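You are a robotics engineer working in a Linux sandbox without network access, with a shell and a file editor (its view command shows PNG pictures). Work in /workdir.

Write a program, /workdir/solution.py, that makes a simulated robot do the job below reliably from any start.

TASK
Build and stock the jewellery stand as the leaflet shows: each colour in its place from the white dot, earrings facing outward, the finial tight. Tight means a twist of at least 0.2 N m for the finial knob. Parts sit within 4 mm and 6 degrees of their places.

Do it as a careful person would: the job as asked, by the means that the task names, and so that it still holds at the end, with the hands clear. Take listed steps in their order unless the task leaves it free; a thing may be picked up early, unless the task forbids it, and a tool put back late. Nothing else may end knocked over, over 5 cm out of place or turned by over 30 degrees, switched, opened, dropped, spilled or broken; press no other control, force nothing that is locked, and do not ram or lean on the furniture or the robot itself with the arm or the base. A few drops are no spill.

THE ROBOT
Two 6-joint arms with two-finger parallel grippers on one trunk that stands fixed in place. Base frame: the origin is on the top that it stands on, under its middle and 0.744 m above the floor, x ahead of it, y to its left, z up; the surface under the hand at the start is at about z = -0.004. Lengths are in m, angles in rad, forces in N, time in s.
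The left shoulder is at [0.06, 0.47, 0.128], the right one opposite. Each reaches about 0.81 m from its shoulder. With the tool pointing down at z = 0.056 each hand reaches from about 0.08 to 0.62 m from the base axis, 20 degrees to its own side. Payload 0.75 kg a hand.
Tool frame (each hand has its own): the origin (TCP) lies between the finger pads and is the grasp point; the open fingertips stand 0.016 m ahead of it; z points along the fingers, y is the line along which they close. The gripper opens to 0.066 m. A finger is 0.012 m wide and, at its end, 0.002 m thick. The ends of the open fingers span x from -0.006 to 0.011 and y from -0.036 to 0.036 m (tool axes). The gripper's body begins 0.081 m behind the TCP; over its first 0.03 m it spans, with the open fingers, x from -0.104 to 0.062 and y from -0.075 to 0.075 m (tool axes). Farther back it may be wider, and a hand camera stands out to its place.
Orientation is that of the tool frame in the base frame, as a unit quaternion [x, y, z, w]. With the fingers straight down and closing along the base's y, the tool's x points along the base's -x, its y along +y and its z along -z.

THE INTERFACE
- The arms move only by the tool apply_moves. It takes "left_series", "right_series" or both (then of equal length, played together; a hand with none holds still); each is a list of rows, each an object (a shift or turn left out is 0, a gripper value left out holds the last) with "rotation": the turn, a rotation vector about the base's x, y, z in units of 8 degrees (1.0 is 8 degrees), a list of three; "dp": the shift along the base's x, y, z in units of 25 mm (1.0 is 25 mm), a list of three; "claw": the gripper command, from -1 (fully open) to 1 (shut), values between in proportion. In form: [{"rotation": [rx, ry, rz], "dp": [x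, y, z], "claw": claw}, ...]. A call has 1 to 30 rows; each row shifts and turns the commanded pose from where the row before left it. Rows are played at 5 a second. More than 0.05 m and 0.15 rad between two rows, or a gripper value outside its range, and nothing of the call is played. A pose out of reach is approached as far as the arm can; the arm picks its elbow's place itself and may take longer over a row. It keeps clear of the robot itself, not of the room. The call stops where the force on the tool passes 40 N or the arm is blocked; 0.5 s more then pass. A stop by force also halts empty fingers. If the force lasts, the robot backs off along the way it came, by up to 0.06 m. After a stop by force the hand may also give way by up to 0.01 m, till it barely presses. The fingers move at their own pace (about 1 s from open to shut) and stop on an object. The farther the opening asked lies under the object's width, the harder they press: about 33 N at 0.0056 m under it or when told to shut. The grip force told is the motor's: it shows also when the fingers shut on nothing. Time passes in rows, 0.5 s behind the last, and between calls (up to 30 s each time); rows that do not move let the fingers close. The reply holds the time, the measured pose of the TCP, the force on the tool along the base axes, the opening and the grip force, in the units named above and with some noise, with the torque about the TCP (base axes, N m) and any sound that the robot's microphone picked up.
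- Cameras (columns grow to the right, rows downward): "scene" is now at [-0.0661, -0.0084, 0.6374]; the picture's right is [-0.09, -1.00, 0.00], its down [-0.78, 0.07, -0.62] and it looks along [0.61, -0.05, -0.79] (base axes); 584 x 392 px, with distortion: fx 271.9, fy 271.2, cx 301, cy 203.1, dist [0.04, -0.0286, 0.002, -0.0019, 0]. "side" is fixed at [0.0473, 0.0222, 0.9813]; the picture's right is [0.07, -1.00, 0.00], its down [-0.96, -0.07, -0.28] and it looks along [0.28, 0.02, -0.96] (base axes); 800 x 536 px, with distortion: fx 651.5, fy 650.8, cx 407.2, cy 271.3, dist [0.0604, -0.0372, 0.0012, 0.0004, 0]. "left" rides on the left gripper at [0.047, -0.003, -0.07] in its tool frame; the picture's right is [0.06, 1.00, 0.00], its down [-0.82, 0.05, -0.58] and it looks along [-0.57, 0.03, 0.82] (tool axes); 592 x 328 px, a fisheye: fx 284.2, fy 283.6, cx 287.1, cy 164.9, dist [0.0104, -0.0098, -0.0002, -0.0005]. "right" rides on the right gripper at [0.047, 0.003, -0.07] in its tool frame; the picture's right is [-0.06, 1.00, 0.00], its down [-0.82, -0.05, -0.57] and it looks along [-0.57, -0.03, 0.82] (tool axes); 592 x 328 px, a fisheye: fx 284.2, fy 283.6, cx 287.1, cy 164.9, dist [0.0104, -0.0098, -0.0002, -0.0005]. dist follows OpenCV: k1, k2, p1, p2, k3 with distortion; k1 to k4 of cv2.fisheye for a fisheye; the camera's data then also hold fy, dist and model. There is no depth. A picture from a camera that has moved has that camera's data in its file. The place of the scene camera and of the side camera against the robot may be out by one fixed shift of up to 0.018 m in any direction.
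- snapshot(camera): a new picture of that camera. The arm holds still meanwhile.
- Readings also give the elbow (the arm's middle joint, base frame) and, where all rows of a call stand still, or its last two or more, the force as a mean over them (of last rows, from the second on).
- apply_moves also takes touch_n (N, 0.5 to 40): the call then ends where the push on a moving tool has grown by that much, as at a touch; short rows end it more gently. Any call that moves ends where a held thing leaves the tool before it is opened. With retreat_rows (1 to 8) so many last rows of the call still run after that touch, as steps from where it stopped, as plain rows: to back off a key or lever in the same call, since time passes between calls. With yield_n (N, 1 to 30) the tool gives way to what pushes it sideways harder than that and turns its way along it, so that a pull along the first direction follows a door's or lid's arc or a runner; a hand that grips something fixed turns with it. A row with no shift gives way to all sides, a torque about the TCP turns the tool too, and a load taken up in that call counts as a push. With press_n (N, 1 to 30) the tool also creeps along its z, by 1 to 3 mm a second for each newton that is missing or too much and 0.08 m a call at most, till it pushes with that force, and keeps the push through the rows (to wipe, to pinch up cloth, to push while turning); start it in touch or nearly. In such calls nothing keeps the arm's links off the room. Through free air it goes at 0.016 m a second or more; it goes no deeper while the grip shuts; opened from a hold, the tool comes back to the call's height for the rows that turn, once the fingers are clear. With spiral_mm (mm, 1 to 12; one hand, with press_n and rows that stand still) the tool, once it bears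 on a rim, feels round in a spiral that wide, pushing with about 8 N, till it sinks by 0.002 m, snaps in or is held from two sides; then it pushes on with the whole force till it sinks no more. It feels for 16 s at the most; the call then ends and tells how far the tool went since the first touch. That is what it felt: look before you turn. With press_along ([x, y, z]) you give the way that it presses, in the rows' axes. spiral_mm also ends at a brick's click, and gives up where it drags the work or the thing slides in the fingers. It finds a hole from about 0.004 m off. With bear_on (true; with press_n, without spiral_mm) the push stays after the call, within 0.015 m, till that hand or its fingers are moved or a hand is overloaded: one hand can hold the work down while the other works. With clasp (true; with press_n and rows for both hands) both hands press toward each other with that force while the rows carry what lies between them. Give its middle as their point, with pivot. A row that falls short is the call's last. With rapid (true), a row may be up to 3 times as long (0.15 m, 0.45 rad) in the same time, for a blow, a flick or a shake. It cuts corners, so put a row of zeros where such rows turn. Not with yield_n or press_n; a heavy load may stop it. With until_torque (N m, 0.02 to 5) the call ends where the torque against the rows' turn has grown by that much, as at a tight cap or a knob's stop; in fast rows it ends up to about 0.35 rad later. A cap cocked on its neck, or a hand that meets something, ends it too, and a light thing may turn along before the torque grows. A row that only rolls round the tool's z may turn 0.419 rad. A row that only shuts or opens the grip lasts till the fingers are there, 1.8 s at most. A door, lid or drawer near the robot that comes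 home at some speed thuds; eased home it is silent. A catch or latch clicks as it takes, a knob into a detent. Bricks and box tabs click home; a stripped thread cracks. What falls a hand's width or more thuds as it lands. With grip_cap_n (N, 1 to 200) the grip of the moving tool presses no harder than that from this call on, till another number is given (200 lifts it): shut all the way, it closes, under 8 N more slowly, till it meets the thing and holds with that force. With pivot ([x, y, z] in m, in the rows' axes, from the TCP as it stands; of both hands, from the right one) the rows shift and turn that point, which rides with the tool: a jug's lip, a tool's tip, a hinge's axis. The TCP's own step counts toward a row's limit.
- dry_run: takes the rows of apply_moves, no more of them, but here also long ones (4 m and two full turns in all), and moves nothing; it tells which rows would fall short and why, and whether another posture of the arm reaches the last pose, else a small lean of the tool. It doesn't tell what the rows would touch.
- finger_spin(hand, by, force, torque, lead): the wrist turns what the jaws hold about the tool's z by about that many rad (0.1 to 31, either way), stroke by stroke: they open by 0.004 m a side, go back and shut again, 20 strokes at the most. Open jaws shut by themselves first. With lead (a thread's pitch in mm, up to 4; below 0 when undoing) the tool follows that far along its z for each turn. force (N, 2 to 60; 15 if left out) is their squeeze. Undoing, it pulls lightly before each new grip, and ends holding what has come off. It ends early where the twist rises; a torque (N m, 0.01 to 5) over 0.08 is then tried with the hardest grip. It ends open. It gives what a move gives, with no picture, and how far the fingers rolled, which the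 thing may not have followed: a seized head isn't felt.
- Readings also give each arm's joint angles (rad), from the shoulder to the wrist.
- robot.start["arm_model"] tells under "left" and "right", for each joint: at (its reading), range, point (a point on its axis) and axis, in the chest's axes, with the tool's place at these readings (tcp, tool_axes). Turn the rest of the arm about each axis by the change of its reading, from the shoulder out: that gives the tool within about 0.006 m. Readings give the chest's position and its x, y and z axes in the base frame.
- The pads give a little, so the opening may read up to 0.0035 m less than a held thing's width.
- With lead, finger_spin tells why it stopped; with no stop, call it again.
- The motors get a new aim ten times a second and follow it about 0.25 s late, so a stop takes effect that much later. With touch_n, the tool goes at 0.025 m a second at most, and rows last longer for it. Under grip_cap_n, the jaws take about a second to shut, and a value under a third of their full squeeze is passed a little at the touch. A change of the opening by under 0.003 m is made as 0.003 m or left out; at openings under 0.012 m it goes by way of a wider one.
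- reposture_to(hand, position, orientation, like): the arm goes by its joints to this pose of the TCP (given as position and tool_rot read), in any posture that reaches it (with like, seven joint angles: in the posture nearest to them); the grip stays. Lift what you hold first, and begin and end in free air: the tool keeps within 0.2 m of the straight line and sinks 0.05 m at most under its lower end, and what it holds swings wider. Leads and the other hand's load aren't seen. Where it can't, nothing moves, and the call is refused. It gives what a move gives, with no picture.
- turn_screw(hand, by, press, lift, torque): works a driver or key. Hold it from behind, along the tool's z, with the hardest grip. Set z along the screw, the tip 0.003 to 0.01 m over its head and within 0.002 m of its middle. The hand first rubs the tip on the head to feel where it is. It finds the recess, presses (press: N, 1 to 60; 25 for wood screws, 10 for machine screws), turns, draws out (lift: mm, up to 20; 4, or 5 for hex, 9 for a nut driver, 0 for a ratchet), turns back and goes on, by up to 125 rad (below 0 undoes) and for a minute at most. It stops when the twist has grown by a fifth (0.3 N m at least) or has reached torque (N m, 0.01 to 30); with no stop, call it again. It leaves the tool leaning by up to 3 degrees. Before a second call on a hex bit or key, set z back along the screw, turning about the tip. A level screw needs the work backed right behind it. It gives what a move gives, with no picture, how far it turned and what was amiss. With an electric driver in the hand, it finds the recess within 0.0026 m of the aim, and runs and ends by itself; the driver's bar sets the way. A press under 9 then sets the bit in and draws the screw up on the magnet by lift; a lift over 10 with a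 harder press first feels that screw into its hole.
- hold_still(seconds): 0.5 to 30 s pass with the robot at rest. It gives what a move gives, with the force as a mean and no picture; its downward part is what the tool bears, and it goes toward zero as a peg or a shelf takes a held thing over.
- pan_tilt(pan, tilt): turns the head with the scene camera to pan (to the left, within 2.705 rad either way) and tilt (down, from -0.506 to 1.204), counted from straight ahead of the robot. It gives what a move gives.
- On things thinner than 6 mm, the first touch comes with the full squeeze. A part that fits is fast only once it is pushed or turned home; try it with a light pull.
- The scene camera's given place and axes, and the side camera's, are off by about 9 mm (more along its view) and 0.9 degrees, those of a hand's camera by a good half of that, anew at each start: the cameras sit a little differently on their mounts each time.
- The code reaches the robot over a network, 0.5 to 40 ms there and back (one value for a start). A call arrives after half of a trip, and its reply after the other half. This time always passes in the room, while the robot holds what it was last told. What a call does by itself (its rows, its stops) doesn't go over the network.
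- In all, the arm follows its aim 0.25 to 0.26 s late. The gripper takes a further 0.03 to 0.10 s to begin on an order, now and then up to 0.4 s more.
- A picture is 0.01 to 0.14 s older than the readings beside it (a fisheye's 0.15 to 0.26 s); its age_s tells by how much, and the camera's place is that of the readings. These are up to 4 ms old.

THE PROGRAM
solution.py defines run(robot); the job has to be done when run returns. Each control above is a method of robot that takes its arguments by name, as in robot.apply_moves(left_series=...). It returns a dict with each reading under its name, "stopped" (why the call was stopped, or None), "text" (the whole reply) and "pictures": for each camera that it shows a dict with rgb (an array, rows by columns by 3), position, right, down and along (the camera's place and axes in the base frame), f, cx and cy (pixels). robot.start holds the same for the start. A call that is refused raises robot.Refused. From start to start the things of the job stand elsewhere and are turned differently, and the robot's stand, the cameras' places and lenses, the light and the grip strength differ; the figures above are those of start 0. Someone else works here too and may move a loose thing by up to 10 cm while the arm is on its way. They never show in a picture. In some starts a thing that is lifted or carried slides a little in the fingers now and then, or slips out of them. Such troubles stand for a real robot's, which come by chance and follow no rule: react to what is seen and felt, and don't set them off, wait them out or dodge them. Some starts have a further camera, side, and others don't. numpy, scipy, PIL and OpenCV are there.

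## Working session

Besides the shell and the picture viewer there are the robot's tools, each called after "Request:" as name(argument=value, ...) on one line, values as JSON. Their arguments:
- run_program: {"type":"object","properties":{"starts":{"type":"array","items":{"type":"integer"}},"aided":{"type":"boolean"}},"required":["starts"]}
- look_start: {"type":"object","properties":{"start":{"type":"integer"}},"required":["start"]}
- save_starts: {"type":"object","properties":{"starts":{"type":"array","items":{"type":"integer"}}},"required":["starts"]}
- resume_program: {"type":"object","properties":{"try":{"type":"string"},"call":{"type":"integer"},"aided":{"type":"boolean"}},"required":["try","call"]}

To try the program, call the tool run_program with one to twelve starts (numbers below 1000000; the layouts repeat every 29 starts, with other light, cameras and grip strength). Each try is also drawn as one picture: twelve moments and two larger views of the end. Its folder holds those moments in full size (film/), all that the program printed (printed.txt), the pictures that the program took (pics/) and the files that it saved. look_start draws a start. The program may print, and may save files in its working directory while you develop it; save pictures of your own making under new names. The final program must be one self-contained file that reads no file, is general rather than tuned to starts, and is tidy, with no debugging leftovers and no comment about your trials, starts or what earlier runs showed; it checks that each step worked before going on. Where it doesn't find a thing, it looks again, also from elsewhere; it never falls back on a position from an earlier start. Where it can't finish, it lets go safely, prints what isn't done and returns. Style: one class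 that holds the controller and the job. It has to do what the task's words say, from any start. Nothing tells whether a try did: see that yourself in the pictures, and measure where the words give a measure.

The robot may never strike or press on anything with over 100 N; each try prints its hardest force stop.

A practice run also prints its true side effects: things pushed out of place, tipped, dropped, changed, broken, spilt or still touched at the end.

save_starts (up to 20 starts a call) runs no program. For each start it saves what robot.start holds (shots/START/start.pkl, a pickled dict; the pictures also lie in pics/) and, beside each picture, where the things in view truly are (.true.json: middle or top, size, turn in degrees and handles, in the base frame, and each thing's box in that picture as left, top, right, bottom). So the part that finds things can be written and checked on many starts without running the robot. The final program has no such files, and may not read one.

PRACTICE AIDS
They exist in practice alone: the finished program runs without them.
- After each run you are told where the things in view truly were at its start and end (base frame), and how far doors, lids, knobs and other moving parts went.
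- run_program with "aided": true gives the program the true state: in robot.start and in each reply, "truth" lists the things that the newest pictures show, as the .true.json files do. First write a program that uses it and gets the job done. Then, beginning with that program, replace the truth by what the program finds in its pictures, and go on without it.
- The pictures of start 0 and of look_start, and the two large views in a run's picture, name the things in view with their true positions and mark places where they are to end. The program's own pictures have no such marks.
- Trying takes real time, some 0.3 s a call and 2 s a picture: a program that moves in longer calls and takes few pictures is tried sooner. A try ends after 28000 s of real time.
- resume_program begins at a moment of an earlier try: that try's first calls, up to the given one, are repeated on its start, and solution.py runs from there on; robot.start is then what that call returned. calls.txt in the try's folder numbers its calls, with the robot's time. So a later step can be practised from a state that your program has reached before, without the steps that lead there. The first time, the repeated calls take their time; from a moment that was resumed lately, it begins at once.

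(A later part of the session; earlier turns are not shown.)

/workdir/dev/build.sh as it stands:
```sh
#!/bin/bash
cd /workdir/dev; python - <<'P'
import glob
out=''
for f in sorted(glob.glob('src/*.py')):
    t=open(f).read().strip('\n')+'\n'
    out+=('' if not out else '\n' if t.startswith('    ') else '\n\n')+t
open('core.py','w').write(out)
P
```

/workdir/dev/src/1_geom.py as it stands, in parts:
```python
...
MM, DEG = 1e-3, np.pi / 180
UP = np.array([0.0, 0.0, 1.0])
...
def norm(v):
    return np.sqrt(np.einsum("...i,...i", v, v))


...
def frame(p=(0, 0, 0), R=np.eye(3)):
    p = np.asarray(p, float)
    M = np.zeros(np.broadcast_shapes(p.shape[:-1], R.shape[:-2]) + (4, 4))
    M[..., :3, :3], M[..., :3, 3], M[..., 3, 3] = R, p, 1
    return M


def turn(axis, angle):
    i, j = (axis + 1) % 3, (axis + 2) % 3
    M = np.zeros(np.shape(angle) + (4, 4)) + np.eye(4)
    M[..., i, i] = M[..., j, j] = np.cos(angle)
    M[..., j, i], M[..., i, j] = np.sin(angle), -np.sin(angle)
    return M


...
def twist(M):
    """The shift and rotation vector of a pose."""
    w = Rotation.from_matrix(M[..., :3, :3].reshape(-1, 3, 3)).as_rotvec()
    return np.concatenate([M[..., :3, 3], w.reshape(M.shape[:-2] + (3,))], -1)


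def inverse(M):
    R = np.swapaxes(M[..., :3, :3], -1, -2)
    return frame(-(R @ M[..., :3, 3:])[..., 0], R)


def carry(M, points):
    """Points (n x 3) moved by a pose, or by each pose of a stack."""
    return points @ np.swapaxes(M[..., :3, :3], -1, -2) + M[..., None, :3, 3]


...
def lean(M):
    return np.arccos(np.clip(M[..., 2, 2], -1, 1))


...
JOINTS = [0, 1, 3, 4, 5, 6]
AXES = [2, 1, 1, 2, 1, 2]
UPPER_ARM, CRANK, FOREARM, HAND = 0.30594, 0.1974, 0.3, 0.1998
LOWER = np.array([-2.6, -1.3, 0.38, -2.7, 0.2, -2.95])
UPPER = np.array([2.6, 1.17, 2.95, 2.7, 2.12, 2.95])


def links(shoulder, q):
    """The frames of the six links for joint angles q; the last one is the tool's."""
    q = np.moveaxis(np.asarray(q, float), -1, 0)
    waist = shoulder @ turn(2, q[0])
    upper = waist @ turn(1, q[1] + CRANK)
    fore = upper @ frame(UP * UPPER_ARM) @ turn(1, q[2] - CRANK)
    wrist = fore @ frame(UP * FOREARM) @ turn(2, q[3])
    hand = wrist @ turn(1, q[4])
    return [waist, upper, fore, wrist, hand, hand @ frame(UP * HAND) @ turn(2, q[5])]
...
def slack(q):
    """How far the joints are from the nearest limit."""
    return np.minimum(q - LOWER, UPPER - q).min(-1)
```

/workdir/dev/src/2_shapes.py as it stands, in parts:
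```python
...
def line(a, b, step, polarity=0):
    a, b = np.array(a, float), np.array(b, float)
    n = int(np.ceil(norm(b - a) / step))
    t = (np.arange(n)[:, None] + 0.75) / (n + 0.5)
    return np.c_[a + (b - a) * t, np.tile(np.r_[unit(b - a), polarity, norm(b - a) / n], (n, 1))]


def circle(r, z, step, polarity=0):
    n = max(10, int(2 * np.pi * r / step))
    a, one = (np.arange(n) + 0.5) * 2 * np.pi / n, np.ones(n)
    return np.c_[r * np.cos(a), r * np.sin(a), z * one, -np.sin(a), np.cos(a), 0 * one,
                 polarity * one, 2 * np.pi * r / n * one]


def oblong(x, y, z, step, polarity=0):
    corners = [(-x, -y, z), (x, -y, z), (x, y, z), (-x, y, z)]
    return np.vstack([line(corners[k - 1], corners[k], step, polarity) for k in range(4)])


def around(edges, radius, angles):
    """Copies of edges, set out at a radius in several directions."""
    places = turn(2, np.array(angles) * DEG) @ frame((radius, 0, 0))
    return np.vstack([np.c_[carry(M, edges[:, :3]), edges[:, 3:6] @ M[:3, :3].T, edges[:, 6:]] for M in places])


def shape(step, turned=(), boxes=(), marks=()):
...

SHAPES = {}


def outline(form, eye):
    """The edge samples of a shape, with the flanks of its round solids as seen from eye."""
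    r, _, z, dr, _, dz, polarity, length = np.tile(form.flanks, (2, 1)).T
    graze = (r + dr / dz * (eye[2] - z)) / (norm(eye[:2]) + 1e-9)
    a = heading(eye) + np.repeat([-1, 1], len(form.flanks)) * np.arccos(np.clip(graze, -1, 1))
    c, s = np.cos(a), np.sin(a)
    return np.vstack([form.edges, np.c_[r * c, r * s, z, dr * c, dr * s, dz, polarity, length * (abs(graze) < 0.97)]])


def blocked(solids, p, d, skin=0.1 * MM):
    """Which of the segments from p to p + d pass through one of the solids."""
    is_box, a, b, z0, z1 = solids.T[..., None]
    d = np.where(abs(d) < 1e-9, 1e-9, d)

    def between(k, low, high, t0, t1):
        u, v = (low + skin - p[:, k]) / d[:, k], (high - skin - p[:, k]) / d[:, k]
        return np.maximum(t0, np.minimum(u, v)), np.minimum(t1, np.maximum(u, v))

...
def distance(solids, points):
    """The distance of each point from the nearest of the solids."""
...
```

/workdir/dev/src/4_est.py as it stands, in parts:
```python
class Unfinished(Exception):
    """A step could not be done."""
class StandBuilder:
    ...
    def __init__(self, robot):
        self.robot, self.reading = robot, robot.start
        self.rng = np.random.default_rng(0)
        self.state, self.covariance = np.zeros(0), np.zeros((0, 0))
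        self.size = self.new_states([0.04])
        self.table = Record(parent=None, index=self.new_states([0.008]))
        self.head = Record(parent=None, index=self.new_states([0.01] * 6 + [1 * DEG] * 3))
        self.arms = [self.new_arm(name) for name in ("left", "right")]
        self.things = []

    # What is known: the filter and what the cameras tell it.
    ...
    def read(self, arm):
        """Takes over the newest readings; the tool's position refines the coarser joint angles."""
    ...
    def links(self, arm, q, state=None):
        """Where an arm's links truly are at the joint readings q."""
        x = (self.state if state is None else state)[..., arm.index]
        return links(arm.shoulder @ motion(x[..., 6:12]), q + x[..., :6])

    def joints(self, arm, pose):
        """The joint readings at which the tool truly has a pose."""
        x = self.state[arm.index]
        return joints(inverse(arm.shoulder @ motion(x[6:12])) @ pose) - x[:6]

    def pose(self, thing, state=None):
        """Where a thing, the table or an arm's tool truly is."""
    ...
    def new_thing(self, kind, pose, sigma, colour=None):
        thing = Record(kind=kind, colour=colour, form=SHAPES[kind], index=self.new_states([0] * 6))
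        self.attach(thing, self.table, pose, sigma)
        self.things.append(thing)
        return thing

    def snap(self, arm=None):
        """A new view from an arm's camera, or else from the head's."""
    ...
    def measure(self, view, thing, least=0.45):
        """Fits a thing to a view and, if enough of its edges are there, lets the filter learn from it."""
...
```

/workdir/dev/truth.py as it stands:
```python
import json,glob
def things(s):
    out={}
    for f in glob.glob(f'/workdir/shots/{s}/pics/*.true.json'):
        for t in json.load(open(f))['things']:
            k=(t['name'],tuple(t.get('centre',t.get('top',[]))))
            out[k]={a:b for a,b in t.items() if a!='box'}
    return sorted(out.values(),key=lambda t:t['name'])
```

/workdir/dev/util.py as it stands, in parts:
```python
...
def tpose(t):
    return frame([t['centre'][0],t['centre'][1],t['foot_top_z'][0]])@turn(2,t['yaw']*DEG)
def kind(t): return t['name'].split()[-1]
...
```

View /tmp/v/a.png

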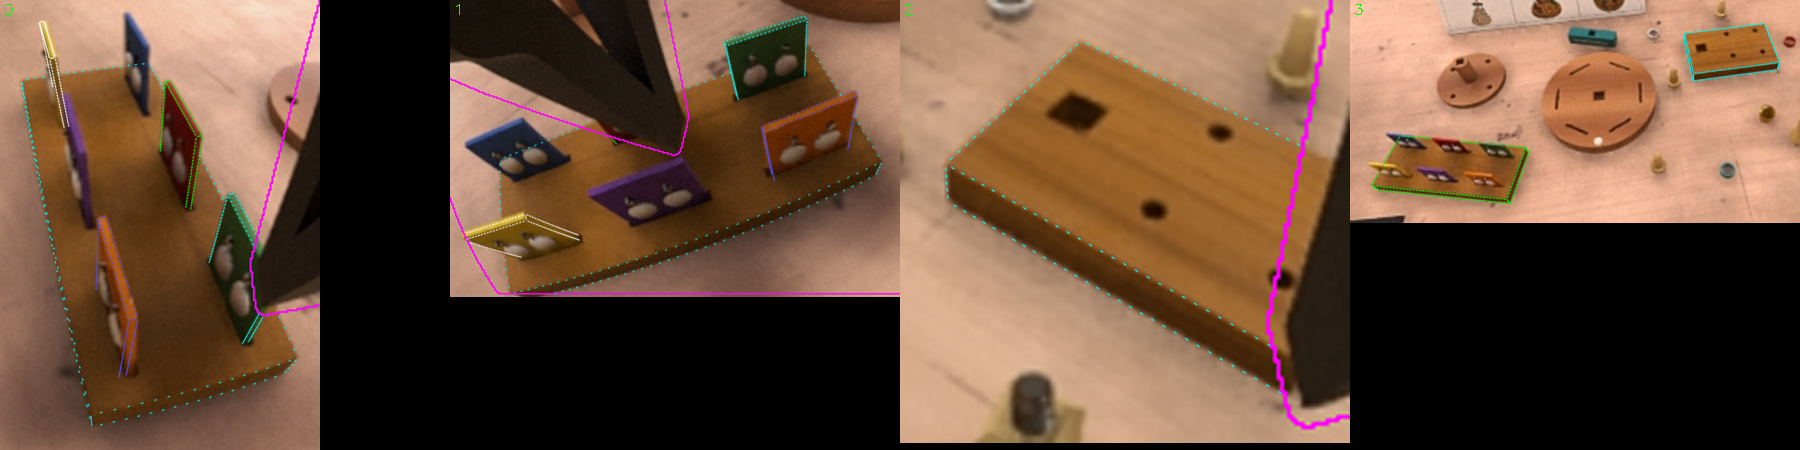

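```bash
cd /workdir/dev; python - <<'E'
p='src/2_shapes.py'; t=open(p).read()
t=t.replace("SHAPES = {}\n",'''SHAPES = {
    "base": shape(6, [[(98.6, 1.8), (98.8, 25.5)]],
                  marks=[around(oblong(2, 20.9, 24.5, 4, 1), 71.9, range(0, 360, 60)),
                         oblong(9.35, 9.35, 24.5, 3.3, 1), around(circle(6.65, 26.5, 3, -1), 88.9, [270])]),
    "post": shape(3, [[(16, 18), (16, 21.5), (11, 30.5), (11, 91), (16, 99.5), (16, 103)], [(3, 191), (3, 200)]],
                  [(9, 9, 0, 18), (6.1, 6.1, 103, 191)]),
    "tier": shape(4, [[(58.5, 1.8), (58.5, 12.1), (13, 12.1), (13, 62)]],
                  marks=[oblong(6.3, 6.3, 62, 2.7, 1), around(circle(4.2, 12.1, 3, 1), 43.9, range(45, 360, 90))]),
    "cone": shape(2, [[(3.8, 0), (3.8, 10), (12.45, 10), (12.45, 16), (7.6, 16), (7.6, 25), (5.6, 46.5), (3.1, 50)]]),
    "ring": shape(2, [[(11.55, 0), (11.55, 10)]], marks=[circle(8.9, 10, 2)]),
    "sign": shape(3, boxes=[(46, 11, 0, 26)], marks=[oblong(6.3, 6.3, 26, 2.3, 1)]),
    "card": shape(2, boxes=[(20, 1.5, 0, 60)]),
    "finial": shape(2, [[(9.8, 0), (9.8, 9.6), (8.5, 12), (13.4, 14.7), (13.4, 23.6), (4, 31.2)]]),
    "rack": shape(5, boxes=[(105, 42.3, 0, 19)]),
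    "block": shape(5, boxes=[(82, 50, 0, 23.6)]),
    "leaflet": shape(10, boxes=[(198.5, 1, 0, 288)]),
    "pole": shape(50, [[(60, 0), (60, 70), (45, 70), (45, 600)]]),
    "pedestal": shape(50, [[(70, 0), (70, 160)]], [(105, 105, 0, 50)]),
}
''')
open(p,'w').write(t)
p='src/1_geom.py'; t=open(p).read()
t=t.replace('''2.12, 2.95])
''','''2.12, 2.95])
PARKED = np.array([-0.1, -0.55, 1.7, 0, 1.8, 0])

# Balls (x, y, z, radius in mm) that cover a shut finger and the rest of the hand.
FINGER_BALLS = np.array([[1, 1.2, 13.5, 2], [7.5, 1.2, 13.5, 2], [-1, 3, 6, 3], [8, 3, 6, 3], [-3, 5.5, -3, 5],
                         [8, 6, -3, 5], [-6, 9, -15, 7], [9, 9, -15, 7], [-10, 13, -30, 10], [9, 13, -30, 10],
                         [-16, 16, -50, 14], [13, 16, -50, 14], [-18, 16, -70, 15], [10, 16, -70, 15]]) * MM
HAND_BALLS = np.array([[0, -55, -103, 27], [0, -20, -103, 27], [0, 20, -103, 27], [0, 55, -103, 27],
                       [50, 0, -79, 14], [40, 0, -100, 15], [-80, 0, -103, 30], [-45, 0, -125, 22],
                       [0, 0, -140, 40], [0, 0, -195, 55]]) * MM
''').replace("AXES = [2, 1, 1, 2, 1, 2]\n","")
open(p,'w').write(t)
open('util.py','a').write("AXES=[2,1,1,2,1,2]\n")
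E
cat > src/5_move.py <<'E'
    # Moving the arms.

    def balls(self, arm, q, gap):
        """Centres and radii of balls that cover an arm, and what it holds, at joint readings q."""
        _, upper, fore, _, _, tool = self.links(arm, q)
        finger = FINGER_BALLS + [0, gap / 2, 0, 0]
        hand = np.vstack([finger, finger * [1, -1, 1, 1], HAND_BALLS])
        if arm.held:
            edges = arm.held.form.edges
            points = carry(self.grip(arm), edges[::1 + len(edges) // 30, :3] * self.scale)
            hand = np.vstack([hand, np.c_[points, np.zeros(len(points))]])
        along = np.outer([0.05, 0.11, 0.17, 0.23, 0.29], UP)
        centres = [carry(tool, hand[:, :3]), carry(fore, along), carry(upper, along[2:])]
        return np.concatenate(centres, -2), np.r_[hand[:, 3], [0.06] * 8]

    def room(self, arm, q, gap=None, ignore=(), enough=0.04):
        """The free distance round an arm for each row of joint readings, up to enough."""
        centres, radii = self.balls(arm, q, arm.gap if gap is None else gap)
        free = np.minimum(centres[..., 2] - radii - self.pose(self.table)[2, 3] - self.unseen, enough)
        for thing in self.things:
            if thing is not arm.held and all(thing is not t for t in ignore):
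                M, form = self.pose(thing), thing.form
                near = norm(centres - M[:3, 3] - M[:3, 2] * form.height / 2) - radii < \
                    np.hypot(form.radius, form.height / 2) + enough
                near[..., -3:] &= thing.kind != "pedestal"
                points = carry(inverse(M), centres[near]) / self.scale
                gaps = distance(form.solids, points) * self.scale - np.broadcast_to(radii, near.shape)[near]
                free[near] = np.minimum(free[near], gaps)
        other = self.other(arm)
        for centre, radius in list(zip(*self.balls(other, other.q, other.gap)))[::-3]:
            free = np.minimum(free, norm(centres - centre) - radii - radius - 0.03)
        return free.min(-1)

    def other(self, arm):
        return self.arms[arm is self.arms[0]]

    def grip(self, arm):
        """The pose of the held thing in the tool's axes."""
        return inverse(self.pose(arm)) @ self.pose(arm.held)

    def play(self, arm, path, gap=None, **options):
        """Commands a list of joint angles, a row each. Tells whether the call ran to its end."""
        poses = links(arm.shoulder, np.vstack([arm.command, *path]))[-1]
        shifts, turns = np.diff(poses[:, :3, 3], axis=0), twist(poses[1:] @ inverse(poses[:-1]))[:, 3:]
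        rows = []
        for shift, rotation in zip(shifts, turns):
            n = int(max(norm(shift) / 0.049, norm(rotation) / 0.148)) + 1
            rows += [{"dp": list(shift / n / 0.025), "rotation": list(rotation / n / (8 * DEG))} for _ in range(n)]
        if gap is not None:
            arm.gap, rows[0]["claw"] = gap, float(np.clip(1 - 2 * gap / WIDEST, -1, 1))
        for first in range(0, len(rows), 30):
            self.reading = self.robot.apply_moves(**{arm.name + "_series": rows[first:first + 30]}, **options)
            if self.reading["stopped"]:
                break
        for each in self.arms:
            self.read(each)
        arm.command = arm.q - arm.lag if self.reading["stopped"] else np.array(path[-1])
        return not self.reading["stopped"]

    def spaced(self, arm, corners, step=0.04):
        """Joint angles along straight runs between corners, about step apart at the tool."""
        path = []
        for a, b in zip(corners, corners[1:]):
            poses = links(arm.shoulder, np.linspace(a, b, 7))[-1]
            moves = 6 * twist(inverse(poses[:-1]) @ poses[1:])
            count = max(norm(moves[:, :3]).max(), 0.29 * norm(moves[:, 3:]).max(), 0.2 * abs(b - a).max()) / step
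            path += list(np.linspace(a, b, int(count) + 2)[1:])
        return np.array(path)

    def travel(self, arm, goal, gap=None):
        """Goes through free air to the joint readings goal."""
        widest = max(arm.gap, gap or 0)
        ends = np.array([arm.q, goal])
        tips, rooms = self.links(arm, ends)[-1][:, :3, 3], self.room(arm, ends, widest)
        for attempt in range(200):
            detour = ends + self.rng.normal(size=(2, 6)) * 0.3 * (attempt > 6)
            detour[:, 1] -= 0.1 * (attempt % 7)
            corners = [ends[0], *np.clip(detour, LOWER, UPPER)[:2 * attempt], goal]
            path = self.spaced(arm, corners, 0.025)
            away = norm(self.links(arm, path)[-1][:, None, :3, 3] - tips)
            if (self.room(arm, path, widest) > np.minimum(0.035, (rooms - 0.004 + 0.15 * away).min(1))).all():
                break
        else:
            raise Unfinished("no free way for the " + arm.name + " arm")
        if not self.play(arm, np.vstack([self.spaced(arm, corners), goal, goal]) - arm.lag, gap):
            raise Unfinished("the " + arm.name + " arm was stopped on its way")
        arm.lag += 0.6 * (arm.q - goal)

    def park(self, arm):
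        if abs(arm.q - PARKED * arm.signs).max() > 0.15:
            self.travel(arm, PARKED * arm.signs)

    def viewpoints(self, arm, point, distances, tilts=range(-50, 51, 10)):
        """Joint readings, clear of everything, from which a hand's camera sees a point beyond the fingers."""
        sight = arm.mount[:3, 3] + np.outer(distances, [-np.sin(0.33), 0, np.cos(0.33)])
        poses = frame(point) @ approaches(np.array(tilts))[:, :, None] @ frame(-sight)
        q = self.joints(arm, poses.reshape(-1, 4, 4))
        q = q[slack(q) > 0.05]
        return q[self.room(arm, q, WIDEST) > 0.036]
E
cat >> src/1_geom.py <<'E'


def approaches(tilts):
    """Tool orientations: fingers down, turned in steps of 15 degrees, and tilted about the closing line."""
    return turn(2, np.arange(24) * 15 * DEG)[:, None] @ turn(1, np.pi + tilts * DEG)
E
sed -i 's/^PARKED = /WIDEST = 0.066\nPARKED = /' src/1_geom.py
python - <<'E'
p='/workdir/dev/src/4_est.py'; t=open(p).read()
t=t.replace("""        self.things = []
""","""        self.things, self.unseen = [], 0
        self.new_thing("pole", frame(), [0] * 6)
        for arm in self.arms:
            self.new_thing("pedestal", frame(arm.shoulder[:3, 3] * [1, 1, 0]), [0] * 6)
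""")
open(p,'w').write(t)
E
./build.sh
cat > rec.py <<'E'
from util import *
class Rec:
    """records readings and pictures"""
    def __init__(s,r): s.r=r; s.start=r.start; s.Refused=r.Refused; s.last=s.slim(r.start); s.shots=[]; s.log=[]; s.tag=''; s.truth=r.start.get('truth')
    def slim(s,d): return {k:v for k,v in d.items() if k not in('pictures','text','truth')}
    def snapshot(s,camera):
        r=s.r.snapshot(camera=camera); p=dict(r['pictures'][camera],cam=camera,tag=s.tag,read=s.last,truth=r.get('truth')); s.truth=r.get('truth')
        p['png']=cv2.imencode('.png',p.pop('rgb'))[1]; s.shots.append(p); return r
    def __getattr__(s,n):
        def f(**k):
            r=getattr(s.r,n)(**k); s.last=s.slim(r); return r
        return f
    def save(s): pickle.dump(dict(start=s.slim(s.start),shots=s.shots,log=s.log),open('data.pkl','wb'))
E
cat > ../solution.py <<'E'
import os; os.environ['OPENBLAS_NUM_THREADS']='1'
import sys; sys.path.insert(0,'/workdir/dev')
from rec import *
from truth import things
class B(StandBuilder):
    def play(s,arm,path,*a,**k):
        r=super().play(arm,path,*a,**k); s.robot.log.append((arm.name,np.array(path),arm.q,s.robot.last)); return r
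def run(robot):
    R=Rec(robot); b=B(R); n=int(os.getcwd().split('start')[-1])
    try:
        for a in b.arms:
            up=a.q-[0,.25,0,0,0,0]; g=PARKED*a.signs; b.play(a,[*b.spaced(a,[a.q,up,g]),g,g])
        for pan,tilt in((0,1.0),(-.5,1.1),(.4,1.1)):
            b.reading=R.pan_tilt(pan=pan,tilt=tilt); b.snap()
        for t in things(n):
            if kind(t) in('base','post'): th=b.new_thing(kind(t),tpose(t),[8,8,.05,.02,.02,2]); setattr(b,kind(t),th)
        for y in(0,.15,.3): b.new_thing('leaflet',frame([.5,y,0])@turn(2,-np.pi/2)@turn(0,-.5),[0]*6)
        b.unseen=.09
        for a in b.arms:
            R.tag='fingers'; b.snap(a); assert a.mount is not None
            R.tag='cal'; Q=b.viewpoints(a,b.pose(b.base)[:3,3]+UP*.02,[.24,.3,.36]); Q=Q[abs(Q[:,5])<2.3]; W=np.array([2,1.5,1.5,1,1,.6])
            S=[Q[np.argmin(norm((Q-np.median(Q,0))*W))]]
            for k in range(7): S.append(Q[np.argmax(norm((Q[:,None]-S)*W).min(1))])
            for k in range(8):
                q=S.pop(0 if k==0 else int(np.argmin([norm((q-a.q)*W) for q in S]))); b.travel(a,q); f=b.measure(b.snap(a),b.base); print('%.2f'%f.share,end=' ')
            R.tag='survey'
            for x,y in ([(.15,.1),(.45,.1),(.45,.33),(.22,.33)] if a.name=='left' else [(.12,-.15),(.3,-.1),(.52,-.05),(.55,-.25),(.5,-.42),(.33,-.3),(.18,-.3)]):
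                Q=b.viewpoints(a,[x,y,.02],[.27,.33])
                if len(Q):
                    M=b.links(a,Q)[-1]; b.travel(a,Q[np.argmin(norm((Q-a.q)*W)+lean(M@turn(1,np.pi))+6*M[:,2,3])]); b.snap(a)
            b.park(a)
    finally: R.save()
E
```

```text
(no output)
```

Request:
run_program(starts=[0], aided=true)

```text
start 0: the program ran to its end; ended at 127 s after 69 calls; force stops 0; side effects: none; picture: runs/011_start0/film.png
truly, at the start (base frame, m): jewellery stand base middle [0.338, 0.083, 0.009], turned -90.0 degrees; stand post middle [0.233, -0.242, 0.094], turned -75.0 degrees; ring tier middle [0.404, 0.314, 0.026], turned -77.0 degrees; header sign middle [0.481, 0.101, 0.009], turned -103.0 degrees; ring cone middle [0.363, -0.048, 0.021], turned 22.0 degrees; resin ring middle [0.485, -0.017, 0.001], turned -90.0 degrees; ring cone middle [0.206, -0.01, 0.021], turned -127.0 degrees; resin ring middle [0.191, -0.118, 0.001], turned 15.0 degrees; ring cone middle [0.526, -0.158, 0.021], turned 12.0 degrees; resin ring middle [0.443, -0.282, 0.001], turned -88.0 degrees; ring cone middle [0.445, -0.323, 0.021], turned -83.0 degrees; resin ring middle [0.303, -0.28, 0.001], turned 171.0 degrees; drop earring card middle [0.255, 0.302, 0.03], turned -101.0 degrees; drop earring card middle [0.195, 0.242, 0.03], turned -101.0 degrees; drop earring card middle [0.223, 0.38, 0.03], turned -101.0 degrees; drop earring card middle [0.241, 0.233, 0.03], turned -101.0 degrees
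truly, at the end (base frame, m): jewellery stand base middle [0.338, 0.083, 0.009], turned -90.0 degrees; stand post middle [0.233, -0.242, 0.094], turned -75.0 degrees; ring tier middle [0.404, 0.314, 0.026], turned -77.0 degrees; header sign middle [0.481, 0.101, 0.009], turned -103.0 degrees; ring cone middle [0.363, -0.048, 0.021], turned 22.0 degrees; resin ring middle [0.485, -0.017, 0.001], turned -90.0 degrees; ring cone middle [0.206, -0.01, 0.021], turned -127.0 degrees; resin ring middle [0.191, -0.118, 0.001], turned 15.0 degrees; ring cone middle [0.526, -0.158, 0.021], turned 12.0 degrees; resin ring middle [0.443, -0.282, 0.001], turned -88.0 degrees; ring cone middle [0.445, -0.323, 0.021], turned -83.0 degrees; resin ring middle [0.303, -0.28, 0.001], turned 171.0 degrees; drop earring card middle [0.255, 0.302, 0.03], turned -101.0 degrees; drop earring card middle [0.195, 0.242, 0.03], turned -101.0 degrees; drop earring card middle [0.223, 0.38, 0.03], turned -101.0 degrees; drop earring card middle [0.241, 0.233, 0.03], turned -101.0 degrees
0.81 0.87 0.79 0.81 0.81 0.82 0.85 0.85 0.82 0.80 0.74 0.86 0.78 0.85 0.84 0.82
```

```bash
cd /workdir
cp solution.py dev/collect.py
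```

```text
(no output)
```

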